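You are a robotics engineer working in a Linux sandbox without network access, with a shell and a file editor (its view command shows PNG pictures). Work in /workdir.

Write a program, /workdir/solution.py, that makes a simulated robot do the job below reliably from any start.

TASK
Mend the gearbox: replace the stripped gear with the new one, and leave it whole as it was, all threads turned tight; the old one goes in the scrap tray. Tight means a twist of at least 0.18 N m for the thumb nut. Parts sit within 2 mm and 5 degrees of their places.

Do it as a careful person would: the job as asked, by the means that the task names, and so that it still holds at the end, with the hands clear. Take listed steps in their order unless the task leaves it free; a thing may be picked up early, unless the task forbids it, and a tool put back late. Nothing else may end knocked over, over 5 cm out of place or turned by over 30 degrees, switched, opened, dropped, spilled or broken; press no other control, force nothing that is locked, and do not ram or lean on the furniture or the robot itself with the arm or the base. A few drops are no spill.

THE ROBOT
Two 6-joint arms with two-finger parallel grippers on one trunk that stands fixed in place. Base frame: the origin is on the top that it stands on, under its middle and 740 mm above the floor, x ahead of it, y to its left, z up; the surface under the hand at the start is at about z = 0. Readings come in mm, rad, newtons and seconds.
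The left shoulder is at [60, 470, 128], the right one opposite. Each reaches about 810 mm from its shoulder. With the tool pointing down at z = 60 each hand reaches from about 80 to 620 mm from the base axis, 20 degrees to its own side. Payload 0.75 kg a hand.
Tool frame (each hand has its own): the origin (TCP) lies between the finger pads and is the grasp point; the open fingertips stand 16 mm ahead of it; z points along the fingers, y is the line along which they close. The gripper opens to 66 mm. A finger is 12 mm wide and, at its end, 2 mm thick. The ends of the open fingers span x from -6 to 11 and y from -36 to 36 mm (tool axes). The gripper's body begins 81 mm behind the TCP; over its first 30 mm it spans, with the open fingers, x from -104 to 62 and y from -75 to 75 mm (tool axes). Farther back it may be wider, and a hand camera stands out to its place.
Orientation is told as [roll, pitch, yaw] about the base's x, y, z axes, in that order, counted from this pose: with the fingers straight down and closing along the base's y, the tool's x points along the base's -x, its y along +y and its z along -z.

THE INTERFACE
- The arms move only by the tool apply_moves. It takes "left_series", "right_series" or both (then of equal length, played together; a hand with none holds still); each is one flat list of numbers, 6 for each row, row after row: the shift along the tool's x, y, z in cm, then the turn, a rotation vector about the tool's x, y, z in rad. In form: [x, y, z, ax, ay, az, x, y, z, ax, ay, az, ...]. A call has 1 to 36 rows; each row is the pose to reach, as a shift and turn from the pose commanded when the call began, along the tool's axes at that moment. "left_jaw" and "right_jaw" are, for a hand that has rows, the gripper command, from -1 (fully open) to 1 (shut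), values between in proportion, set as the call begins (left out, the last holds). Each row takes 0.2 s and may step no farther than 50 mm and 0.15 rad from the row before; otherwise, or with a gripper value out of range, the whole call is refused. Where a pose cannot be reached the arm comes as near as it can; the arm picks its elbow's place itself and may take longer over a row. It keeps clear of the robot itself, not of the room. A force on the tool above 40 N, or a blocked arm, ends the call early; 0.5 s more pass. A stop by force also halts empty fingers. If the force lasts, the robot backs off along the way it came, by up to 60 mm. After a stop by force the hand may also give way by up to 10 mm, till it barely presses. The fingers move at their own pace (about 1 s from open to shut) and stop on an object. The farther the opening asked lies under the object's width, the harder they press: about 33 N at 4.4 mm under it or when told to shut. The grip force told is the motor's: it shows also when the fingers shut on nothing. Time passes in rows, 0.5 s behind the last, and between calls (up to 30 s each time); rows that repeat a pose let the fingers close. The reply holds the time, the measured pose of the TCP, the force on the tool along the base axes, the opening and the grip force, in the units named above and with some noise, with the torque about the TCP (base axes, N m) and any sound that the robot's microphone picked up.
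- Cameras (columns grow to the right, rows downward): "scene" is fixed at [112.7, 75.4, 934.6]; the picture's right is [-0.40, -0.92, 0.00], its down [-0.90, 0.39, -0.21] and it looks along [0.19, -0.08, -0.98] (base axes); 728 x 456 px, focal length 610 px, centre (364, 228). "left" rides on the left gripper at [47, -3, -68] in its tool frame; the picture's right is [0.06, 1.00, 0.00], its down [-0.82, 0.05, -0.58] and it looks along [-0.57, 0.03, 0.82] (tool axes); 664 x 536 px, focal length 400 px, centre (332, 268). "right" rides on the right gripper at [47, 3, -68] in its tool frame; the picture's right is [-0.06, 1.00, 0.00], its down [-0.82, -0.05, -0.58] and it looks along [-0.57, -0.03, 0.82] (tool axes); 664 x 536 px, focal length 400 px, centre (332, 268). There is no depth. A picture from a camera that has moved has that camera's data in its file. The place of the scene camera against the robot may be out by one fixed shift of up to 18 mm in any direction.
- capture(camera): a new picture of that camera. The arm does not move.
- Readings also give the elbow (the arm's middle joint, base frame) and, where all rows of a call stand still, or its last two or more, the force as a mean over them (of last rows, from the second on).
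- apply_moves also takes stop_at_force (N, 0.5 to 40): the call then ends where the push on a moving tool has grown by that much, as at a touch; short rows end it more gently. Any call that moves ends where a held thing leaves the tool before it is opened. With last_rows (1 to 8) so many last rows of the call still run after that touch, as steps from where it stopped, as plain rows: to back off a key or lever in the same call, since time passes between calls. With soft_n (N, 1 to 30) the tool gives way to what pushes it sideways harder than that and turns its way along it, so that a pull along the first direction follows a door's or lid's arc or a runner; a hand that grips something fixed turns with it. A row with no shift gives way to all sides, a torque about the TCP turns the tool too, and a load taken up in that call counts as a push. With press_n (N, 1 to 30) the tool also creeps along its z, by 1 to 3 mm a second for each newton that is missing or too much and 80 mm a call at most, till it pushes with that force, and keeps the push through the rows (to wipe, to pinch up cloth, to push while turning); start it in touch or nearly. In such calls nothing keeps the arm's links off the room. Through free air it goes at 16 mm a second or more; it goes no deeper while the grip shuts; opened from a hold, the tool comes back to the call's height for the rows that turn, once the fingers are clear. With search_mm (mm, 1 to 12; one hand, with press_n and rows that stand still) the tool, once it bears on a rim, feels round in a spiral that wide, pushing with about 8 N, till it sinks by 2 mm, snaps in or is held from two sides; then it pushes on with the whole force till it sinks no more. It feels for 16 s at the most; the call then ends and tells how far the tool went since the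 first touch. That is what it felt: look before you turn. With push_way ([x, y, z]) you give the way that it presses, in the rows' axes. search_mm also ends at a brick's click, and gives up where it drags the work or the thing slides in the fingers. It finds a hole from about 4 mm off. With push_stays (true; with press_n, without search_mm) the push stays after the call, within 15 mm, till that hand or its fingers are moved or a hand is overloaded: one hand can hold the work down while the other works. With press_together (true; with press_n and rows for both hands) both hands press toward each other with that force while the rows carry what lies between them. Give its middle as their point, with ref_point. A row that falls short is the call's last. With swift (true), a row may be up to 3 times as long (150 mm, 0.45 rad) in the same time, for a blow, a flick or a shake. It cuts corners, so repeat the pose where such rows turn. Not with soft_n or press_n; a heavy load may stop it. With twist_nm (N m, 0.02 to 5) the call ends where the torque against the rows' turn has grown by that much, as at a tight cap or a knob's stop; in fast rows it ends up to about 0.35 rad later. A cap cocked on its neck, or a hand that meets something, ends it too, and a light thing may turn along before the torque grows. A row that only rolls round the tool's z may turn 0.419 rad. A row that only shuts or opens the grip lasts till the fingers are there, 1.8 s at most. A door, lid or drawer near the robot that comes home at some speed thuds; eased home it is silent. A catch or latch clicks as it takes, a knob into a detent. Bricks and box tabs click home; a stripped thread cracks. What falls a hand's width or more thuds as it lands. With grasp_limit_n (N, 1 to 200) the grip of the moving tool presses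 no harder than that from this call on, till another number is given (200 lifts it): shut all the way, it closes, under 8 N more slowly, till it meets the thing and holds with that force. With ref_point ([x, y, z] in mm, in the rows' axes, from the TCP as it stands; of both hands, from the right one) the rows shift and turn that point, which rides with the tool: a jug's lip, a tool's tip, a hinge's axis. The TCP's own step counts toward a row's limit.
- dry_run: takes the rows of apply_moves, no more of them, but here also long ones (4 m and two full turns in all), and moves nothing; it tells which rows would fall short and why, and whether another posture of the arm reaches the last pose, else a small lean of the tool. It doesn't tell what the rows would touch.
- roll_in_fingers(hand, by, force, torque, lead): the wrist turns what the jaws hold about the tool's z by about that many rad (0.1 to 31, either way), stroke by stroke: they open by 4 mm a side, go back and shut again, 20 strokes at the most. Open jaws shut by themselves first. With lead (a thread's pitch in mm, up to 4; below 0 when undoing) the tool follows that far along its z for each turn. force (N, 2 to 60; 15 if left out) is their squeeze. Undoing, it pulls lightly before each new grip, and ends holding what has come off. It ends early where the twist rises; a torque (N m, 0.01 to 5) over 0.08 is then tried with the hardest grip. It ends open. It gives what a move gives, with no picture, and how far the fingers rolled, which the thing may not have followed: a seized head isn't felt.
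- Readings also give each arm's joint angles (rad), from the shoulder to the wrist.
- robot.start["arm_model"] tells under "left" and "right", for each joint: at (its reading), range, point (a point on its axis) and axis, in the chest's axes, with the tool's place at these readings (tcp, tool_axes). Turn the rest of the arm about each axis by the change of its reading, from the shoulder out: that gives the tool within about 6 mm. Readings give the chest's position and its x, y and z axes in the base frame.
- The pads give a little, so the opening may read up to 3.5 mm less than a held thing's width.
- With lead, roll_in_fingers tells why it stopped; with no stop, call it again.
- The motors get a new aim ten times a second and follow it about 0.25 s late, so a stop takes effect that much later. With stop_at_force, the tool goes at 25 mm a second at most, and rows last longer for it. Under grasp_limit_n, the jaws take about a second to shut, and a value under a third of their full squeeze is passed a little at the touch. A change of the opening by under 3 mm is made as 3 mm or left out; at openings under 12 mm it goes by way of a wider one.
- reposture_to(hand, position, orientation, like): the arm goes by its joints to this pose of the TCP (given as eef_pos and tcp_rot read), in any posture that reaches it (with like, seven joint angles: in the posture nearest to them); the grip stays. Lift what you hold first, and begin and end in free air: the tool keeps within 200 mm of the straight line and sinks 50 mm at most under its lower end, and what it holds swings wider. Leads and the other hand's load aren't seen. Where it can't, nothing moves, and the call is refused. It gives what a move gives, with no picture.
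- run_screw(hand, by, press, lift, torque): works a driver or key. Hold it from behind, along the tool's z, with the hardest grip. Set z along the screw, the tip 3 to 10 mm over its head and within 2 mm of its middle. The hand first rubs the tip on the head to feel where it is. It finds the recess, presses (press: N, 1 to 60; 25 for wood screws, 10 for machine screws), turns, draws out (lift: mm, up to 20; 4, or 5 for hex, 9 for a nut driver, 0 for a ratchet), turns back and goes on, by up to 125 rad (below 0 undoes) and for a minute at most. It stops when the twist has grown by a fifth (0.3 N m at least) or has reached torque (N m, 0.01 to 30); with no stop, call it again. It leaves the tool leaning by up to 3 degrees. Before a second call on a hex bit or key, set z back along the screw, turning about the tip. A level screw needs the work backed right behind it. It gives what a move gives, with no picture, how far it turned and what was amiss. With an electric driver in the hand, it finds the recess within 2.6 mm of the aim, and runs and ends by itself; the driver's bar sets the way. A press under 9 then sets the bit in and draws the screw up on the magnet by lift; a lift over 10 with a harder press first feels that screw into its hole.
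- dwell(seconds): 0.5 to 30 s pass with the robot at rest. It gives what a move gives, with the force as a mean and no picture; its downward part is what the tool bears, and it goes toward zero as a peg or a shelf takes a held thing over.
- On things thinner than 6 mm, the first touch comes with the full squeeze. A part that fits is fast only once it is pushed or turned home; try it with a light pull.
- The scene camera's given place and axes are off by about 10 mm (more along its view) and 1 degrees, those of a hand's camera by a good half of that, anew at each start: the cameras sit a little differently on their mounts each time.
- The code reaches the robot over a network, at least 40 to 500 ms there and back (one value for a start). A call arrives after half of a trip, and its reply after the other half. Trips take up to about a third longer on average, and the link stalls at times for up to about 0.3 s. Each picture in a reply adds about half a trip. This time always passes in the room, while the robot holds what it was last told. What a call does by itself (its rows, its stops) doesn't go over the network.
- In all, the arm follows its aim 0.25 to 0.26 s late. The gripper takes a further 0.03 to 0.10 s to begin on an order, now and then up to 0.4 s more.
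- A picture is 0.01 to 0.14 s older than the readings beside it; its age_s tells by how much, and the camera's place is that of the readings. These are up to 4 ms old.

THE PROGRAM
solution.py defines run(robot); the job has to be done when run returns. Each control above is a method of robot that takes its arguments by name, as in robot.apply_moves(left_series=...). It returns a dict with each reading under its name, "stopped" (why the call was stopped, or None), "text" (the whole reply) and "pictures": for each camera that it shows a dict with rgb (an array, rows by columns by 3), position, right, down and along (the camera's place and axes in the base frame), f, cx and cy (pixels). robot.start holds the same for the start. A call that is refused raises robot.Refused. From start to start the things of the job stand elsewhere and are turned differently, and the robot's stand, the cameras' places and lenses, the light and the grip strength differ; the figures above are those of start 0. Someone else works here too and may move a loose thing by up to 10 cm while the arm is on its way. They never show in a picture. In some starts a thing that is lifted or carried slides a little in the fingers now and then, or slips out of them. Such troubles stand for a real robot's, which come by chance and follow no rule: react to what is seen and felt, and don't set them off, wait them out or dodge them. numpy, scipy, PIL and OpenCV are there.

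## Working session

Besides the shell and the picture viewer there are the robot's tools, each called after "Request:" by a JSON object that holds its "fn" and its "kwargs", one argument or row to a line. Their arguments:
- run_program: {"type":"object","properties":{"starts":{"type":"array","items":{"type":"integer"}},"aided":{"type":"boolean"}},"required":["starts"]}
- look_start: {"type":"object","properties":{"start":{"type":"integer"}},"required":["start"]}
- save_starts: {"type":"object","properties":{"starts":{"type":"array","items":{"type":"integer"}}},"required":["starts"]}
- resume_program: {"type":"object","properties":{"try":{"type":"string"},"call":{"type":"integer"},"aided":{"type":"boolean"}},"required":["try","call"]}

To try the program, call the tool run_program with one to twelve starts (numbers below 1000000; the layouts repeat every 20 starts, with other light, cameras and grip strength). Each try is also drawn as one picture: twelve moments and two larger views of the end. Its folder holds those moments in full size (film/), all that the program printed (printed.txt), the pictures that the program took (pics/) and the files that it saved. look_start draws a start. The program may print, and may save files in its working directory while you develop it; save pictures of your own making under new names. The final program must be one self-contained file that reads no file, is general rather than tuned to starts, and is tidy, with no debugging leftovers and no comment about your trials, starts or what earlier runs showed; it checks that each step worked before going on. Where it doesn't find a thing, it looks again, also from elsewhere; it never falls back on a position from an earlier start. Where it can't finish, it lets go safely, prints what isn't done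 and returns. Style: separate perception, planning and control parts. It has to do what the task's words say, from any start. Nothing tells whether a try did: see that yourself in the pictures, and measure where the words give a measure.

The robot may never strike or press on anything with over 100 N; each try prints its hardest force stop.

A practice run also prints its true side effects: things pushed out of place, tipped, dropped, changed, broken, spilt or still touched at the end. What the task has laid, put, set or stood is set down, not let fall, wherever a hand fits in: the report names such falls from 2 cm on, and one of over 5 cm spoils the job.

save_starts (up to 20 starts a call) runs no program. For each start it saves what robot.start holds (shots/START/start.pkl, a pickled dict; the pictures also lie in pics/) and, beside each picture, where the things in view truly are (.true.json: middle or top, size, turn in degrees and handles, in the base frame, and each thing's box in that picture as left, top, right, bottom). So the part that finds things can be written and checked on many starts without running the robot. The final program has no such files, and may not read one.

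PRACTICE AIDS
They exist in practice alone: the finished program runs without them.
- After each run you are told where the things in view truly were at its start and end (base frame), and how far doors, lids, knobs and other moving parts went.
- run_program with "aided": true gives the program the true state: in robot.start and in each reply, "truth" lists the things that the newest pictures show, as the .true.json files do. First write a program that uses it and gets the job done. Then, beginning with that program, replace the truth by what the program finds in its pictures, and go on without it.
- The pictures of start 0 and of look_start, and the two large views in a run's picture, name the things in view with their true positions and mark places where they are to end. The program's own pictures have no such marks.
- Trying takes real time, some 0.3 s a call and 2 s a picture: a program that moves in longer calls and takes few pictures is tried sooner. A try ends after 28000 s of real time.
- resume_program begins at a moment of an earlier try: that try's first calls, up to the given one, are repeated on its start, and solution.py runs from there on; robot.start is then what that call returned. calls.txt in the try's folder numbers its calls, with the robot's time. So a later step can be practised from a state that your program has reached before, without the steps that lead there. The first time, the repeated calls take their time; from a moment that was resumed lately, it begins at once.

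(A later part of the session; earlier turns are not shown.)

```bash
cd /workdir; cat src/30_fit.py
```

```text
# =====================================================================
# Perception: pictures, search by colour, fitting shapes to edges
# =====================================================================

# Ranges of log(red / green), log(blue / green) and log(brightness), taken against the board.
COLOURS = {
    "green": ((-0.11, 0.09), (-0.09, 0.09), (-1.0, 0.6)),
    "grey": ((0.11, 0.33), (-0.04, 0.24), (-0.5, 9)),
    "white": ((0.11, 0.33), (-0.04, 0.24), (0.25, 9)),
    "wood": ((0.27, 0.52), (-0.33, -0.07), (0.0, 9)),
    "red": ((0.55, 9), (-0.25, 0.3), (-9, 9)),
    "blue": ((-9, 0.15), (0.28, 9), (-9, 9)),
    "brass": ((0.15, 0.7), (-9, -0.34), (-9, 9)),
}


class Picture:
    def __init__(self, data, side=None, joints=None):
        self.side, self.joints = side, joints
        self.rgb = np.asarray(data["rgb"], np.uint8)
        self.focal, self.middle = data["f"], np.array([data["cx"], data["cy"]]) - 0.5
        axes = np.array([data["right"], data["down"], data["along"]], float).T
        self.camera = pose(data["position"], Rotation.from_matrix(axes).as_matrix())
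        self.tones = cv2.GaussianBlur(np.sqrt(self.rgb.astype(np.float32) / 255), (0, 0), 0.7)
        self.open = np.ones(self.rgb.shape[:2], np.uint8)

    def pixels(self, points):
        """Pixels of points in the camera's frame."""
        return points[..., :2] / np.maximum(points[..., 2:], 1.0) * self.focal + self.middle

    def cover_fingers(self, mount, opening):
        for outline in on_both_fingers(FINGER_COVER, opening):
            corners = self.pixels(carry(inverse(mount), outline))
            cv2.fillPoly(self.open, [corners.round().astype(np.int32)], 0)
        self.open = cv2.erode(self.open, np.ones((7, 7), np.uint8))

    def uncovered(self):
        whole = copy(self)
        whole.open = np.ones_like(self.open)
        return whole

    def shows(self, points):
        """Which points, in the camera's frame, fall on an uncovered part of the picture."""
        spots = self.pixels(points).round().astype(int)
        inside = (points[:, 2] > 20) & np.all((spots > 3) & (spots < np.array(self.open.shape[::-1]) - 4), axis=1)
        inside[inside] = self.open[spots[inside, 1], spots[inside, 0]] > 0
        return inside

    @cached_property
    def tints(self):
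        """Each pixel's colour against that of the green board, which takes out light and colour cast."""
        red, green, blue = np.log(cv2.GaussianBlur(self.rgb, (0, 0), 1.0).astype(np.float32) + 4).transpose(2, 0, 1)
        tints = np.dstack([red - green, blue - green, np.maximum(np.maximum(red, green), blue)])
        board = (red < green - 0.04) & (blue < green + 0.05) & (red + blue < 2 * green - 0.14) & (green > 3.5)
        board &= self.open > 0
        usual = (-0.19, -0.1, np.median(tints[..., 2][self.open > 0]) - 0.3)
        return tints - np.float32(np.median(tints[board], axis=0) if board.sum() > 3000 else usual)

    def colour_at(self, name, points, unseen):
        """How well points in the base frame match a colour ("red", "not red", "red or blue"), from 0 to 1."""
        ahead = carry(inverse(self.camera), points.reshape(-1, 3))
        shown = self.shows(ahead)
        columns, rows = self.pixels(ahead[shown]).round().astype(int).T
        tints, match = self.tints[rows, columns], 0
        for low, high in (np.transpose(COLOURS[word]) for word in name.split() if word in COLOURS):
            inside = np.minimum(tints - low, high - tints) / (0.05, 0.05, 0.25) + 0.5
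            match = np.maximum(match, np.clip(inside, 0, 1).prod(1))
        values = np.full(len(ahead), unseen, np.float32)
        values[shown] = 1 - match if name.startswith("not") else match
        return values.reshape(points.shape[:-1])

    def edges_across(self, spots, ways, reach):
        """Offsets and strengths of the edges met when going across each spot's way."""
        normals = ways[:, ::-1] * (1, -1)
        offsets = np.arange(-reach - 1, reach + 1.1, 0.5)
        profile = 0
        for along in (-1.2, 0, 1.2):
            track = ((spots + along * ways)[:, None] + offsets[:, None] * normals[:, None]).astype(np.float32)
            profile = profile + cv2.remap(self.tones, track[..., 0], track[..., 1], cv2.INTER_CUBIC,
                                          borderMode=cv2.BORDER_REPLICATE) / 3
        slope = profile[:, 2:] - profile[:, :-2]
        grey = slope.mean(2, keepdims=True)
        slope = np.sqrt(grey[..., 0] ** 2 + 4 * ((slope - grey) ** 2).sum(2))
        before, here, after = slope[:, :-2], slope[:, 1:-1], slope[:, 2:]
        peak = (here > before) & (here >= after)
        exact = offsets[2:-2] + 0.25 * (before - after) / np.minimum(before - 2 * here + after, -1e-9)
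        return normals, np.where(peak, exact, 0), peak * (here ** 2 / (here ** 2 + 0.02 ** 2)) ** 2


def level_grid(xs, ys, z):
    return np.stack(np.broadcast_arrays(xs[:, None], ys[None, :], z), axis=-1).astype(float)


def search_colours(picture, colours, near, reach, turns=(0.0,), cell=3.0, count=3):
    """The level poses, within reach of near, at which a pattern of colours matches best; with their scores."""
    margin = int(max(np.linalg.norm(points, axis=1).max() for _, _, points in colours) / cell) + 1
    half = int(reach / cell)
    steps, size = cell * np.arange(-half - margin, half + margin + 1), 2 * half + 1
    layers = [picture.colour_at(name, level_grid(near[0, 3] + steps, near[1, 3] + steps, near[2, 3] + z), 0.25)
              for name, z, _ in colours]
    yaws = yaw_of(near) + np.asarray(turns)
    scores = np.ones((len(yaws), size, size), np.float32)
    for score, yaw in zip(scores, yaws):
        for layer, (_, _, points) in zip(layers, colours):
            corners = (points @ turn(yaw * Z)[:2, :2].T / cell).round().astype(int) + margin
            score *= sum(layer[i:i + size, j:j + size] for i, j in corners) / len(corners)
    best = cv2.GaussianBlur(scores.max(0), (0, 0), 0.8) ** (1 / len(colours))
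    found, apart = [], int(20 / cell)
    for _ in range(count):
        i, j = np.unravel_index(best.argmax(), best.shape)
        place = near[:3, 3] + cell * np.array([i - half, j - half, 0])
        found.append((flat_pose(*place, yaws[scores[:, i, j].argmax()]), best[i, j]))
        best[max(i - apart, 0):i + apart, max(j - apart, 0):j + apart] = 0
    return found


@dataclass
class Fit:
    seen: np.ndarray     # the thing's pose in the camera's frame
    doubt: np.ndarray    # its covariance, along the thing's own axes
    share: float         # the share of its visible outline that lies on edges
    count: int           # how many points of the outline are visible
    cost: float          # how far it lies from what was expected (squared, in sigmas)

    @property
    def merit(self):
        return self.share - 0.002 * self.cost


def visible_edges(picture, shapes, seen):
    eye = inverse(seen)[:3, 3]
    points, ways = joined(shape.edges(eye) for shape in shapes)
    keep = picture.shows(carry(seen, points))
    points, ways = points[keep], ways[keep]
    keep = ~np.any([shape.hides(eye, points) for shape in shapes], axis=0)
    return points[keep], ways[keep]


def pixel_rates(picture, seen, points, normals):
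    """How fast each point moves along its normal in the picture as the pose changes."""
    ahead = carry(seen, points)
    pull = np.c_[normals, -(normals * ahead[:, :2]).sum(1) / ahead[:, 2]] * picture.focal / ahead[:, 2:]
    pull = pull @ seen[:3, :3]
    return np.c_[pull, np.cross(points, pull)]


def refine(picture, shapes, expected, doubt, start, widths):
    """Draw the outline onto nearby edges, looking less far in each round."""
    seen, belief, clutter = start, np.linalg.inv(doubt), 0.15
    for width in widths:
        points, ways = visible_edges(picture, shapes, seen)
        if len(points) < 12:
            return Fit(expected, doubt, 0.0, 0, 0.0)
        spots = picture.pixels(carry(seen, points))
        ways = unit(picture.pixels(carry(seen, points + 0.01 * ways)) - spots + 1e-9)
        normals, offsets, strengths = picture.edges_across(spots, ways, int(2.5 * width + 2))
        rates = pixel_rates(picture, seen, points, normals)
        gone, step = change_between(expected, seen), np.zeros(6)
        for _ in range(4):
            misses = offsets - (rates @ step)[:, None]
            votes = strengths * np.exp(-0.5 * (misses / width) ** 2)
            total = votes.sum(1) + clutter
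            weights, pulls = votes.sum(1) / total, (votes * misses).sum(1) / total
            noise = 4 * width ** 2
            information = (rates.T * weights) @ rates / noise + belief
            step += np.linalg.solve(information, rates.T @ pulls / noise - belief @ (gone + step))
        seen = seen @ change(step)
    gone = change_between(expected, seen)
    return Fit(seen, np.linalg.inv(information), weights.mean() * (1 + clutter), len(points), gone @ belief @ gone)


def fit_shapes(picture, shapes, expected, doubt):
    """Best fit of the shapes near an expected pose; where that is vague, from several beginnings."""
    points, _ = visible_edges(picture, shapes, expected)
    if len(points) < 12:
        return Fit(expected, doubt, 0.0, 0, 0.0)
    root = np.linalg.cholesky(doubt)
    rates = np.vstack([pixel_rates(picture, expected, points, np.tile(way, (len(points), 1))) for way in np.eye(2)])
    _, sizes, modes = np.linalg.svd(rates @ root / np.sqrt(len(points)), full_matrices=False)
    steps = [np.zeros(6)]
    for size, mode in zip(sizes[:3], modes[:3]):
        if size > 5:
            steps = [step + root @ mode * far for step in steps for far in (0, -1.5, 1.5)]
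    widest = np.clip(0.8 * np.linalg.norm(sizes), 3, 12)
    widths = [w for w in (12, 8, 5.5, 4, 2.5, 1.5) if w <= widest + 1]
    fits = [refine(picture, shapes, expected, doubt, expected @ change(step), widths) for step in steps]
    best = max(fits, key=lambda fit: fit.merit)
    return refine(picture, shapes, expected, doubt, best.seen, (1.5, 1, 1))


def fit_thing(picture, kind, expected, doubt, others=()):
    """Fit a thing by its plain outline and then, if it is close enough, by its teeth."""
    fit = fit_shapes(picture, kind.shapes + list(others), expected, doubt)
    if not kind.teeth or not fit.count or np.linalg.norm(fit.seen[:3, 3]) > 6 * kind.size[0] + 70:
        return fit
    doubt = doubt + spread(0, 0, 0, 0, 0, 1)
    starts = [fit.seen @ flat_pose(0, 0, 0, phase * 2 * np.pi / kind.teeth) for phase in (-0.25, 0, 0.25, 0.5)]
    fits = [refine(picture, kind.detail + list(others), expected, doubt, start, (3, 2, 1.5, 1, 1)) for start in starts]
    return max(fits, key=lambda fit: fit.merit)


# =====================================================================
# Perception: self-calibration
# =====================================================================

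class Calibration:
    """Kalman filter over what the readings get wrong, and over the gearbox's place.

    For each arm it holds the joints' offsets, a shift of its foot, the camera's seat
    on the hand, and a small wobble of the hand that fades as the arm moves on.
    """
    OFFSETS, FOOT, SEAT, WOBBLE = slice(0, 6), slice(6, 9), slice(9, 15), slice(15, 21)
    WOBBLE_SIGMAS = [0.3] * 3 + [0.002] * 3
    ARM_SIGMAS = ([0.015, 0.015, 0.015, 0.035, 0.035, 0.05] + [3.0] * 3
                  + [4.0, 4.0, 6.5] + [0.007] * 3 + WOBBLE_SIGMAS)
    GEARBOX = slice(42, 45)

    def __init__(self, chains, mounts):
        self.chains, self.mounts = chains, mounts
        self.slots = {side: slice(21 * k, 21 * k + 21) for k, side in enumerate(chains)}
        self.state = np.zeros(45)
        self.doubt = spread(*self.ARM_SIGMAS, *self.ARM_SIGMAS, 100, 100, 1)

    def tool(self, side, joints, state=None):
        """Where the tool truly is at these readings."""
        own = (self.state if state is None else state)[self.slots[side]]
        tool, _ = self.chains[side].forward(joints + own[self.OFFSETS])
        return shifted(tool, own[self.FOOT]) @ change(own[self.WOBBLE])

    def joints(self, side, tool, seed=None):
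        """The readings at which the tool truly has this pose."""
        own, chain = self.state[self.slots[side]], self.chains[side]
        target = shifted(tool @ inverse(change(own[self.WOBBLE])), -own[self.FOOT])
        true = chain.posture(target) if seed is None else chain.solve(target, seed + own[self.OFFSETS])
        return true - own[self.OFFSETS]

    def mount(self, side, state=None):
        """The camera's pose in the tool frame."""
        own = (self.state if state is None else state)[self.slots[side]]
        return self.mounts[side] @ change(own[self.SEAT])

    def camera(self, side, joints, state=None):
        return self.tool(side, joints, state) @ self.mount(side, state)

    def gearbox(self, state=None):
        x, y, yaw = (self.state if state is None else state)[self.GEARBOX]
        return flat_pose(x, y, 0, yaw)

    def put_gearbox(self, where):
        self.state[self.GEARBOX] = where[0, 3], where[1, 3], yaw_of(where)

    def gearbox_moved(self, sigma):
        self.doubt[self.GEARBOX, self.GEARBOX] += spread(sigma, sigma, sigma / 100)

    def arm_moved(self, side, distance):
        index = np.arange(45)[self.slots[side]][self.WOBBLE]
        kept = np.exp(-distance / 150)
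        self.state[index] *= kept
        self.doubt[index] *= kept
        self.doubt[:, index] *= kept
        self.doubt[index, index] += (1 - kept ** 2) * np.square(self.WOBBLE_SIGMAS)

    def _rates(self, predict, state):
        here = predict(state)
        return np.array([change_between(here, predict(state + step)) / 1e-4 for step in 1e-4 * np.eye(45)]).T

    def expect(self, predict):
        """The pose that predict(state) gives, and its covariance."""
        rates = self._rates(predict, self.state)
        return predict(self.state), rates @ self.doubt @ rates.T + spread(*[0.03] * 3, *[2e-4] * 3)

    def learn(self, predict, expected_doubt, fit):
        """Take in a fit that was made with expect(predict) as its prior."""
        state = self.state
        for _ in range(3):
            rates = self._rates(predict, state)
            doubt = rates @ self.doubt @ rates.T + spread(*[0.03] * 3, *[2e-4] * 3)
            gain = self.doubt @ rates.T @ np.linalg.inv(doubt)
            state = self.state + gain @ (change_between(predict(state), fit.seen) + rates @ (state - self.state))
        news = np.linalg.inv(fit.doubt) - np.linalg.inv(expected_doubt)
        self.state = state
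        self.doubt = self.doubt - gain @ (doubt - np.linalg.inv(np.linalg.inv(doubt) + news)) @ gain.T
        self.doubt = (self.doubt + self.doubt.T) / 2
```

```bash
cd /workdir; cat src/40_bench.py src/50_control.py
```

```text
# =====================================================================
# Perception: what is known of the bench
# =====================================================================

class Bench:
    """Where the gearbox and the parts are, kept up to date from the hand cameras' pictures."""
    MIDDLE = flat_pose(320, 0, 0, -np.pi / 2)
    XS, YS = np.arange(100, 560, 3.0), np.arange(-480, 480, 3.0)

    def __init__(self, start):
        chains = {side: Chain(start["arm_model"][side], np.array(start["chest position"])) for side in SIDES}
        mounts = {side: inverse(read_pose(start, side)) @ Picture(start["pictures"][side]).camera for side in SIDES}
        self.calibration = Calibration(chains, mounts)
        self.calibration.put_gearbox(self.MIDDLE)
        self.nuts = [Part(side + " nut", NUT, "brass", flat_pose(x, 0, 93), True) for side, x in zip(SIDES, STUDS)]
        self.bar = Part("bar", BAR, "grey", flat_pose(0, 0, POST_TOP), True)
        self.red = Part("red gear", HUB_GEAR, "red", flat_pose(PINS[2], 0, 63), True)
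        self.blue = Part("blue gear", PINION_GEAR, "blue", flat_pose(PINS[1], 0, 55), True)
        self.old = Part("stripped gear", PINION_GEAR, "brass", flat_pose(PINS[0], 0, 47), True)
        self.new = Part("new gear", PINION_GEAR, "white", self.old.seat, place=self.MIDDLE, lost=True)
        self.tray = Part("scrap tray", TRAY, "red", place=self.MIDDLE, lost=True)
        self.parts = [*self.nuts, self.bar, self.red, self.blue, self.old, self.new, self.tray]
        self.levels = np.full((len(self.XS), len(self.YS)), np.nan)

    @property
    def gearbox(self):
        return self.calibration.gearbox()

    def pose_of(self, part):
        return self.gearbox @ part.seat if part.seated else part.place

    def aim_picture(self, picture):
        """Give a picture the camera's pose as it is now believed to be."""
        picture.camera = self.calibration.camera(picture.side, picture.joints)
        return picture

    def tool_in(self, picture):
        return self.calibration.tool(picture.side, picture.joints)

    def see_fingers(self, picture, opening):
        """Learn how the camera sits on the hand from the fingers' outline."""
        def predict(state):
            return inverse(self.calibration.mount(picture.side, state))
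        expected, doubt = self.calibration.expect(predict)
        fit = fit_shapes(picture, finger_shapes(opening), expected, doubt)
        if fit.share > 0.8:
            self.calibration.learn(predict, doubt, fit)
        return fit.share > 0.8

    def gearbox_shapes(self, picture, without=None):
        shapes = list(HOUSING)
        for part in self.parts:
            if part.seated and part is not without:
                shapes.append(Placed(part.kind.shapes, part.seat, shown=part.kind is BAR))
                if part.kind is NUT:
                    shapes.append(Rod(part.seat[0, 3], 0, 13.5, part.seat[2, 3], part.seat[2, 3] + 21, shown=()))
            elif part.grip is not None and part is not without:
                shapes.append(Placed(part.kind.shapes, inverse(self.gearbox) @ self.tool_in(picture) @ part.grip, False))
        return shapes

    def gearbox_colours(self):
        colours = list(HOUSING_COLOURS)
        for part in self.parts:
            if part.seated:
                name, height, points = part.face
                colours.append((name, height + part.seat[2, 3], points + part.seat[:2, 3]))
        return colours

    def see_gearbox(self, picture, reach=130, swing=0.8):
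        """Fit the gearbox where it is expected, else search for it; learn from the fit."""
        calibration, shapes = self.calibration, self.gearbox_shapes(picture)

        def predict(state):
            return inverse(calibration.camera(picture.side, picture.joints, state)) @ calibration.gearbox(state)

        def sound(fit):
            return fit.share > 0.7 and fit.count > 40 and fit.cost < 30

        expected, belief = calibration.expect(predict)
        doubt, fit = belief, None
        if belief[0, 0] + belief[1, 1] < 9 ** 2:
            fit = fit_shapes(picture, shapes, expected, doubt)
        if fit is None or not sound(fit):
            doubt = spread(5, 5, *np.minimum(np.sqrt(np.diag(belief)[2:5]), (8, 0.04, 0.04)), 0.05)
            guesses = search_colours(picture, self.gearbox_colours(), self.gearbox, reach,
                                     np.arange(-swing, swing, 0.07), cell=4.0, count=2)
            starts = [inverse(picture.camera) @ guess for guess, score in guesses if score > 0.3]
            fit = max((fit_shapes(picture, shapes, start, doubt) for start in starts + [expected]),
                      key=lambda fit: sound(fit) * fit.merit * min(fit.count, 150))
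            if not sound(fit):
                return False
            gone = change_between(expected, fit.seen)
            if gone @ np.linalg.solve(belief + fit.doubt, gone) > 25:
                calibration.gearbox_moved(3 + np.linalg.norm(gone[:2]) + 100 * abs(gone[5]))
        calibration.learn(predict, doubt, fit)
        self.aim_picture(picture)
        return True

    def fit_part(self, picture, part, expected, sigmas):
        """The part's pose in the base frame, if the picture shows it near the expected one."""
        others = [Placed(self.gearbox_shapes(picture, part), inverse(expected) @ self.gearbox, shown=False)]
        fit = fit_thing(picture, part.kind, inverse(picture.camera) @ expected, spread(*sigmas), others)
        where = picture.camera @ fit.seen
        name, height, points = part.face
        points = np.c_[points, np.full(len(points), height + 0.5)]
        points = points[~others[0].hides(carry(inverse(expected), picture.camera[:3, 3]), points)]
        match = picture.colour_at(name, carry(where, points), np.nan)
        coloured = np.isfinite(match).sum() > 2 and np.nanmean(match) > 0.35
        return where if coloured and fit.share > 0.55 and fit.count > 25 and fit.cost < 30 else None

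    def see_lying(self, picture, part, sigma):
        """Measure a loose part anew, about sigma from where it was last seen."""
        lean = 0.01 + sigma / 100 + 0.3 * tilt_of(part.place)
        where = self.fit_part(picture, part, part.place, (sigma, sigma, sigma, lean, lean, sigma / 100))
        if where is not None:
            part.place = where
        return where is not None

    def see_held(self, picture, part):
        """Measure how a part sits in the fingers; it may have slid or swung between them."""
        tool = self.tool_in(picture)
        for wide in (1, 4):
            sigmas = wide * np.array([1.2, 1.2, 1.0, 0.015, 0.025, 0.015])
            where = self.fit_part(picture, part, tool @ part.grip, sigmas)
            if where is not None:
                part.grip = inverse(tool) @ where
                return True
        return False

    def find_lying(self, pictures, part, reach):
        """Search pictures for a part that lies on the board or the table, within reach of its last place."""
        turns = (0.0,) if part.kind.teeth else np.arange(-np.pi / 2, np.pi / 2, 0.06)
        near = flat_pose(*part.place[:2, 3], BOARD_TOP, yaw_of(part.place))
        cell, lean = min(3.0, part.kind.size[1] / 6), 0.12 if part.kind.teeth else 0.03
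        twins = [other.place[:2, 3] for other in self.parts if other is not part and other.colour == part.colour
                 and other.place is not None and not other.lost]
        found = [(score - np.linalg.norm(guess[:3, 3] - picture.camera[:3, 3]) / 2000, guess, picture)
                 for picture in map(self.aim_picture, pictures)
                 for guess, score in search_colours(picture, part.colours("green or wood"), near, reach, turns, cell)
                 if score > 0.55 and guess[0, 3] < self.XS[-1] and not self.over_gearbox(guess)
                 and all(np.linalg.norm(twin - guess[:2, 3]) > 25 for twin in twins)]
        for _, guess, picture in sorted(found, key=lambda entry: -entry[0]):
            where = self.fit_part(picture, part, guess, (4, 4, 5, lean, lean, 0.05))
            if where is not None:
                part.place, part.lost = where, False
                return True
        return False

    def over_gearbox(self, where, margin=0.0):
        return bool(np.all(np.abs(carry(inverse(self.gearbox), where[:3, 3])[:2]) < np.array([113, 52]) + margin))

    def off_seat(self, part, where):
        """How far the farthest point of a part's underside is from where it belongs."""
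        seat = self.gearbox @ part.seat
        rim = np.c_[dots((-1, 1), (-1, 1)) * part.kind.size[:2], np.zeros(4)]
        if part.kind.teeth:
            where, rim = turned_like(where, seat), rim / np.sqrt(2)
        return np.linalg.norm(carry(where, rim) - carry(seat, rim), axis=1).max()

    def block(self, spot):
        """Note that the ground about a spot is not bare after all."""
        self.levels[np.linalg.norm(level_grid(self.XS, self.YS, spot[2, 3]) - spot[:3, 3], axis=-1) < 30] = np.nan

    def map_ground(self, pictures):
        """Find where the board, or the table beside it, is bare."""
        def seen_as(name, z):
            grid = level_grid(self.XS, self.YS, z)
            views = [picture.colour_at(name, grid, 0) * (np.linalg.norm(grid - picture.camera[:3, 3], axis=-1) < 600)
                     for picture in map(self.aim_picture, pictures)]
            return cv2.morphologyEx((np.max(views, axis=0) > 0.6).astype(np.uint8), cv2.MORPH_CLOSE, np.ones((2, 2)))
        green, wood = seen_as("green", BOARD_TOP), seen_as("wood", 0.0)
        solid = cv2.findNonZero(cv2.morphologyEx(green, cv2.MORPH_OPEN, np.ones((7, 7))))
        if solid is not None:
            board = cv2.fillConvexPoly(np.zeros_like(green), cv2.boxPoints(cv2.minAreaRect(solid)).astype(np.int32), 1)
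            self.levels[(wood > 0) & (cv2.dilate(board, np.ones((5, 5))) == 0)] = 0.0
            self.levels[(green > 0) & (board > 0)] = BOARD_TOP


# =====================================================================
# Control
# =====================================================================

class Setback(Exception):
    """A step did not work."""


def numbers(values):
    return [round(float(v), 5) for v in np.ravel(values)]


class Slack:
    """Where soft joints come to rest: off their command by sag, and short of it by friction.

    What the sag model leaves over, and the friction, are learnt from each free move.
    """
    SAG = np.array([0, 42, 32, 35, 0, 0]) * 1e-6        # rad for each mm of lever
    FRICTION = np.array([5, 13, 8, 2, 3, 7]) * 1e-3

    def __init__(self):
        self.offset, self.friction = np.zeros(6), self.FRICTION.copy()
        self.doubt = np.array([spread(0.4 * f, 0.3 * f) for f in self.FRICTION])

    def middle(self, rates):
        return self.offset - self.SAG * rates[2]

    def learn(self, lag, way, travel):
        """Take in each joint's lag behind its middle after it was driven this way (0: not driven)."""
        for j, friction in enumerate(self.FRICTION):
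            self.doubt[j] += spread(0.2 * friction, 0.12 * friction) * min(0.02 + travel / 150, 1.0)
            sense = np.array([1.0, -way[j]])
            surprise = lag[j] + way[j] * self.friction[j]
            if way[j] and abs(surprise) < friction + 0.006:
                gain = self.doubt[j] @ sense / (sense @ self.doubt[j] @ sense + 0.001 ** 2)
                self.offset[j] += gain[0] * surprise
                self.friction[j] = np.clip(self.friction[j] + gain[1] * surprise, 0.3 * friction, 2.5 * friction)
                self.doubt[j] -= np.outer(gain, sense @ self.doubt[j])


class Arm:
    """One arm, steered by where its tool truly is, with commands that allow for the joints' slack."""
    WEIGHTS = np.array([1, 1, 0.6, 45, 45, 60])         # what a miss in each direction counts, in mm
    LEVERS = np.array([420, 420, 380, 200, 200, 60])    # how far each joint moves the tool, roughly
    FULL_OPENING = 66.0

    def __init__(self, robot, side, calibration):
        self.robot, self.side, self.calibration = robot, side, calibration
        self.chain, self.slack = calibration.chains[side], Slack()
        self.joints = self.chain.at.copy()
        self.load = None        # the opening to be read while something is held
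        self._read(robot.start)
        self._lose_step()

    @property
    def tool(self):
        return self.calibration.tool(self.side, self.joints)

    @property
    def opening(self):
        return self.reply[self.side + "_gripper_width"]

    @property
    def twist(self):
        """The torque that resists a forward roll of the tool."""
        return -float(self.tool[:3, 2] @ self.reply[self.side + "_ft_torque"])

    @property
    def roll_angle(self):
        return self.joints[5] * self.chain.roll_way

    def holds(self, width):
        return abs(self.opening - width) < 4

    def rolled(self, target, angle):
        """A target pose, turned about its own z until the wrist stands at this angle."""
        joints = self.calibration.joints(self.side, target)
        return target @ flat_pose(0, 0, 0, angle - joints[5] * self.chain.roll_way)

    def _read(self, reply):
        before, self.reply = self.joints, reply
        seed = np.array(reply[self.side + "_joint angles"])[self.chain.used]
        self.joints = self.chain.solve(read_pose(reply, self.side), seed)
        self.calibration.arm_moved(self.side, np.abs(self.joints - before) @ self.LEVERS)

    def _command_for(self, goal, way):
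        return goal + way * self.slack.friction - self.slack.middle(self.chain.forward(goal)[1])

    def _aim_for(self, goal, way=0):
        return self.chain.forward(self._command_for(goal, way))[0]

    def _lose_step(self):
        """The aim is no longer known exactly; go on from a guess."""
        self.aim, self.in_step = self.chain.forward(self.joints)[0], False

    def regain_step(self):
        """In free air, give the aim anew in absolute terms."""
        aim, like = self._aim_for(self.joints), np.zeros(7)
        like[self.chain.used] = self.joints
        values = numbers(pose_numbers(aim))
        self._read(self.robot.reposture_to(hand=self.side, position=values[:3], orientation=values[3:],
                                           like=numbers(like)))
        self.aim, self.in_step = aim, True

    def _send(self, rows, opening=None, **options):
        """Play rows (mm and rad) from the present aim; tell whether they all ran."""
        order = {self.side + "_series": numbers(np.array(rows) / (10, 10, 10, 1, 1, 1)), **options}
        if opening is not None:
            order[self.side + "_jaw"] = float(np.clip(1 - 2 * opening / self.FULL_OPENING, -1, 1))
        self._read(self.robot.apply_moves(**order))
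        self.aim = self.aim @ change(rows[-1])
        stopped = self.reply["stopped"]
        if stopped or "out of reach" in self.reply["text"]:
            self._lose_step()
        if self.load and not self.holds(self.load):
            raise Setback("the part slipped out of the fingers")
        if stopped and "twist_nm" not in options:
            raise Setback(f"the {self.side} arm was stopped: {stopped}")
        return not stopped

    def _play(self, aims, **options):
        path = []
        for before, aim in zip([self.aim] + aims, aims):
            step = change_between(before, aim)
            count = int(max(np.linalg.norm(step[:3]) / 48, np.linalg.norm(step[3:]) / 0.145)) + 1
            path += [before @ change(step * k / count) for k in range(1, count + 1)]
        return all(self._send([change_between(self.aim, aim) for aim in path[first:first + 36]], **options)
                   for first in range(0, len(path), 36))

    def _line(self, goal, pace):
        """Readings along a straight line to the goal's readings, easing in and out."""
        start, end = self.chain.forward(self.joints)[0], self.chain.forward(goal)[0]
        length = np.linalg.norm(end[:3, 3] - start[:3, 3])
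        swing = max(np.abs(goal - self.joints).max(), np.linalg.norm(change_between(start, end)[3:]))
        count = int(np.ceil(1.4 * max(length / pace, swing / 0.125) + 1e-6))
        path = []
        for time in np.arange(1, count + 1) / count:
            share = 0.2 * time + 0.8 * time * time * (3 - 2 * time)
            seed = self.joints + share * (goal - self.joints)
            place = start[:3, 3] + share * (end[:3, 3] - start[:3, 3])
            path.append(self.chain.solve(pose(place, self.chain.forward(seed)[0][:3, :3]), seed))
        return path

    def _follow(self, path, free=True, rest=1, **options):
        """Drive the joints along a path of readings. In free air, learn from where they end."""
        start, anchor, way, aims = self.joints, self.joints.copy(), np.zeros(6), []
        for joints in path:
            driven = np.abs(joints - anchor) * self.LEVERS > 0.25
            way[driven], anchor[driven] = np.sign(joints - anchor)[driven], joints[driven]
            aims.append(self._aim_for(np.where(way, joints, anchor), way))
        if self._play(aims + aims[-1:] * rest, **options) and free and self.in_step:
            lag = self.joints - np.where(way, path[-1], anchor) - way * self.slack.friction
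            pushed = np.where(way, way, -np.sign(lag) * (np.abs(lag) > self.slack.friction))
            self.slack.learn(lag, pushed, np.abs(self.joints - start) @ self.LEVERS)

    def move(self, target, pace=35.0, **options):
        """Take the tool along a straight line to a true pose, at most pace mm in a row."""
        self._follow(self._line(self.calibration.joints(self.side, target), pace), **options)

    def nudge(self, target, **options):
        """Make a small correction, with the wrist alone where that does about as well."""
        rates = self.chain.forward(self.joints)[1] * self.WEIGHTS[:, None]
        wanted = rates @ (self.calibration.joints(self.side, target, self.joints) - self.joints)
        choices = []
        for large in product((False, True), repeat=3):
            used, step = np.array([*large, True, True, True]), np.zeros(6)
            step[used] = np.linalg.lstsq(rates[:, used], wanted, rcond=None)[0]
            choices.append((np.sum((rates @ step - wanted) ** 2) + 0.3 * sum(large), step))
        step = min(choices, key=lambda choice: choice[0])[1]
        self._follow([self.joints + step] * 2, **options)

    def miss(self, target):
        """By how much the tool is off a true pose, turns counted as mm."""
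        step = adjoint(pose(axes=target[:3, :3])) @ change_between(target, self.tool)
        return np.linalg.norm(step * self.WEIGHTS)

    def settle(self, target, within=0.7, tries=6):
        """In free air, close in on a true pose."""
        for _ in range(tries):
            if self.miss(target) < within:
                break
            self.nudge(target)

    def relax(self, **options):
        """Stop pushing: aim for where the tool is."""
        self._play([self._aim_for(self.joints)], **options)

    def wait(self, rows=5, **options):
        self._send([np.zeros(6)] * rows, **options)

    def grasp(self, width):
        self.relax()
        self.wait(4, opening=0)
        if not self.holds(width):
            raise Setback(f"the fingers closed to {self.opening:.1f} mm, not to {width:.1f} mm")
        self.load = width

    def release(self, opening):
        self.load = None
        if self.in_step:
            self.relax()
        self.wait(3, opening=opening)
        if not self.in_step:
            self.regain_step()

    def roll(self, angle, advance=0.0, **options):
        """Turn the hand about its own axis and advance it along that axis; tell whether it turned all the way."""
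        count = int(np.ceil(abs(angle) / 0.4))
        rows = [np.r_[0, 0, advance, 0, 0, angle] * k / count for k in range(1, count + 1)]
        return self._send([np.r_[row[:5], wrapped(row[5])] for row in rows], **options)

    def look(self):
        picture = Picture(self.robot.capture(camera=self.side)["pictures"][self.side], self.side, self.joints)
        picture.camera = self.calibration.camera(self.side, self.joints)
        picture.cover_fingers(self.calibration.mount(self.side), self.opening)
        return picture
```

```bash
cd /workdir; cat src/60_plan.py
```

```text
# =====================================================================
# Planning
# =====================================================================

CLEAR_HEIGHT = 122.0            # whatever is above this passes over the gearbox
ANY_TURN = np.arange(16) * np.pi / 8


def grip_for(kind, lean):
    """A part's pose in the tool frame when the hand leans this much about its closing line."""
    height = kind.tip_height + 7 * (np.cos(lean) + abs(np.sin(lean)))
    return inverse(pose(height * Z, turn(lean * Y) @ TOOL_DOWN) @ pose((7 - FINGERTIP) * Z))


def holding(part, where, grip, like):
    """The tool's pose that has a part at where. A round part leaves the tool facing as like does."""
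    return (turned_like(where, like @ grip) if part.kind.teeth else where) @ inverse(grip)


def hang(tool, part=None, grip=None):
    """How far the fingertips, or the part held with this grip, reach below the TCP."""
    if grip is None:
        return FINGERTIP
    corners = np.c_[dots((-1, 1), (-1, 1)) * part.kind.size[:2], np.zeros(4)]
    return max(FINGERTIP, tool[2, 3] - carry(tool @ grip, corners)[:, 2].min())


class Planner:
    """Chooses hands, grasps, viewpoints and spots, by a cost that grows near the limits of reach and room."""
    TOO_HARD = 100.0
    GEARBOX_POINTS = np.vstack([
        np.c_[dots(range(-110, 111, 20), (-52, 52)), np.full(24, HOUSING_TOP)],
        np.c_[dots((-113, 113), range(-40, 41, 20)), np.full(10, HOUSING_TOP)],
        [(-39, 65, 50), (-39, 85, 50), (134, 0, 44)], [(x, 0, PIN_TOP) for x in PINS],
        [(x, 0, z) for x in STUDS for z in (65, POST_TOP, STUD_TOP + 2)]])

    def __init__(self, bench):
        self.bench, self.chains = bench, bench.calibration.chains

    def strain(self, side, tool):
        chain = self.chains[side]
        stretch = chain.stretch(tool)
        if stretch > 600:
            return np.inf
        joints = chain.posture(tool)
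        if np.any(joints < chain.limits[:, 0] + 0.12) or np.any(joints > chain.limits[:, 1] - 0.12):
            return np.inf
        return (max(stretch - 555, 0) / 12) ** 2 + (max(260 - stretch, 0) / 20) ** 2 + 0.15 * joints[5] ** 2

    def crowding(self, tool, part):
        """How deep the gearbox and the tray come into the room that the hand needs."""
        points = carry(self.bench.gearbox, self.GEARBOX_POINTS)
        if not self.bench.tray.lost:
            points = np.vstack([points, carry(self.bench.tray.place, square(50, TRAY_RIM)[0][::4])])
        points = carry(inverse(tool), points)
        points[:, 1] = np.abs(points[:, 1])
        gap, wide = part.kind.width / 2 - 2, part.kind.width / 2 + 10
        boxes = [((-110, -99, -250), (68, 81, -73)), ((22, -99, -100), (76, 30, -47)),
                 ((-45, gap, -81), (28, wide + 36, -20)), ((-16, gap, -20), (16, wide + 15, 18))]
        return sum(max(np.minimum(points - low, high - points).min(1).max(), 0) for low, high in boxes)

    def best_tool(self, side, part, where, grip, turns):
        """Of the ways to have a part at where, turned about its own axis, the easiest: its cost and tool pose."""
        if part.kind.teeth:
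            grip = turned_like(grip, pose(axes=TOOL_DOWN))
        options = []
        for angle in turns:
            tool = where @ flat_pose(0, 0, 0, angle) @ inverse(grip)
            above = at_height(tool, CLEAR_HEIGHT + hang(tool, part, grip))
            options.append((max(self.strain(side, tool), self.strain(side, above)) + self.crowding(tool, part), tool))
        return min(options, key=lambda option: option[0])

    def tool_at_seat(self, side, part, grip):
        turns = (0, np.pi) if part.kind.teeth else (0,)
        return self.best_tool(side, part, self.bench.gearbox @ part.seat, grip, turns)

    def tool_at_tray(self, side, part, grip):
        return self.best_tool(side, part, flat_pose(*self.bench.tray.place[:2, 3], BOARD_TOP + TRAY_FLOOR), grip, ANY_TURN)

    def tool_at_part(self, side, part, grip):
        if part.seated:
            return self.tool_at_seat(side, part, grip)
        return self.best_tool(side, part, part.place, grip, ANY_TURN if part.kind.teeth else (0,))

    def choose_grasp(self, part, tool_at_goal=None):
        """The hand and grip to fetch a part with, and the hand that takes it on to its goal (maybe the same)."""
        leans = (0,) if part.kind is NUT and (part.seated or tool_at_goal) else (0, -0.15, 0.15, -0.3, 0.3)
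        flips = (0,) if part.kind.teeth else (0, np.pi)
        ways = [(side, grip_for(part.kind, lean) @ flat_pose(0, 0, 0, flip), (lean / 0.1) ** 2)
                for side in SIDES for lean in leans for flip in flips]
        fetch = np.array([cost + self.tool_at_part(side, part, grip)[0] for side, grip, cost in ways])
        first = last = fetch.argmin()
        if tool_at_goal:
            bring = np.array([tool_at_goal(side, part, grip)[0] for side, grip, _ in ways])
            relayed = bring + [cost for _, _, cost in ways]
            last = relayed.argmin()
            if min(fetch + bring) < fetch[first] + relayed[last] + 8:
                first = last = (fetch + bring).argmin()
            if not bring[last] < self.TOO_HARD:
                raise Setback(f"no hand reaches the goal of the {part.name}")
        if not fetch[first] < self.TOO_HARD:
            raise Setback(f"no hand reaches the {part.name}")
        return ways[first][0], ways[first][1], ways[last][0], first == last

    def spots(self, part, sides, near):
        """Bare, level spots for a part, as poses; those first that suit these hands and lie near."""
        bench = self.bench
        grid = level_grid(bench.XS, bench.YS, 0.0)
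        local = np.abs(carry(inverse(bench.gearbox), grid))
        bare = (local[..., 0] > 140) | (local[..., 1] > 60)
        for other in bench.parts:
            if other is not part and other.place is not None and not other.lost:
                offsets = np.abs(carry(inverse(other.place), grid + other.place[2, 3] * Z))
                bare &= np.any(offsets[..., :2] > np.maximum(np.add(other.kind.size[:2], 4), 24), axis=-1)
        cost = np.linalg.norm(grid[..., :2] - near[:2, 3], axis=-1) / 100 + 1.5 * (bench.levels == 0)
        cost += (np.maximum(110 - np.hypot(np.maximum(local[..., 0] - 94, 0), local[..., 1]), 0) / 15) ** 2
        for side in sides:
            away = np.linalg.norm((grid - self.chains[side].shoulder)[..., :2], axis=-1)
            cost += (np.maximum(away - 440, 0) / 40) ** 2 + (np.maximum(280 - away, 0) / 30) ** 2
        cost[bench.XS < 150] = np.inf
        around = level_grid(*[np.arange(-126, 127, 3.0)] * 2, 0.0)
        found = []
        for yaw in (0.0,) if part.kind.teeth else yaw_of(near) + np.arange(-8, 8) * np.pi / 16:
            offsets = np.abs(around @ turn(yaw * Z))
            room = (np.linalg.norm(around, axis=-1) < max(part.kind.size[0] + 8, 32) if part.kind.teeth
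                    else np.all(offsets[..., :2] < np.add(part.kind.size[:2], (10, 18)), axis=-1))
            fits = sum(cv2.erode((bare & (bench.levels == level)).astype(np.uint8), room.astype(np.uint8), borderValue=0)
                       for level in (0.0, BOARD_TOP))
            costs = np.where(fits, cost, np.inf) + 0.3 * abs(wrapped(yaw - yaw_of(near))) * (not part.kind.teeth)
            for _ in range(4):
                i, j = np.unravel_index(costs.argmin(), costs.shape)
                if np.isfinite(costs[i, j]):
                    found.append((costs[i, j], flat_pose(bench.XS[i], bench.YS[j], bench.levels[i, j], yaw)))
                costs[max(i - 10, 0):i + 10, max(j - 10, 0):j + 10] = np.inf
        return sorted(found, key=lambda entry: entry[0])[:12]

    def choose_spot(self, side, part, near, next_side):
        """Where this hand lays the part that it holds, for next_side to take it up: the spot and the tool's pose."""
        options = []
        for cost, spot in self.spots(part, {side, next_side}, near):
            effort, tool = self.best_tool(side, part, spot, part.grip, ANY_TURN if part.kind.teeth else (0,))
            options.append((cost + effort, spot, tool))
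        if not options or not min(option[0] for option in options) < self.TOO_HARD:
            raise Setback(f"there is no room to lay the {part.name} down")
        return min(options, key=lambda option: option[0])[1:]

    def viewpoint(self, side, point, distance, twist=0.0, ray=(-0.34, 0, 0.94)):
        """A tool pose whose camera has the point at this distance along a ray (tool axes), leaning as reach demands."""
        chain, camera = self.chains[side], self.bench.calibration.mount(side)[:3, 3]
        away = unit((point - chain.shoulder) * (1, 1, 0))
        upright = turn((np.arctan2(away[1], away[0]) + twist) * Z) @ TOOL_DOWN
        for lean in np.arange(0, 0.9, 0.05):
            axes = turn(lean * np.cross(away, Z)) @ upright
            tool = pose(point - axes @ (camera + distance * np.array(ray)), axes)
            tool = at_height(tool, max(tool[2, 3], CLEAR_HEIGHT + 35))
            if chain.stretch(tool) < 565:
                break
        return tool

    def nearest_side(self, point):
        return min(SIDES, key=lambda side: np.linalg.norm(point - self.chains[side].shoulder))

    def rest_pose(self, side):
        return pose(self.chains[side].shoulder * (1, 0.8, 1) + (200, 0, 150), TOOL_DOWN)
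```

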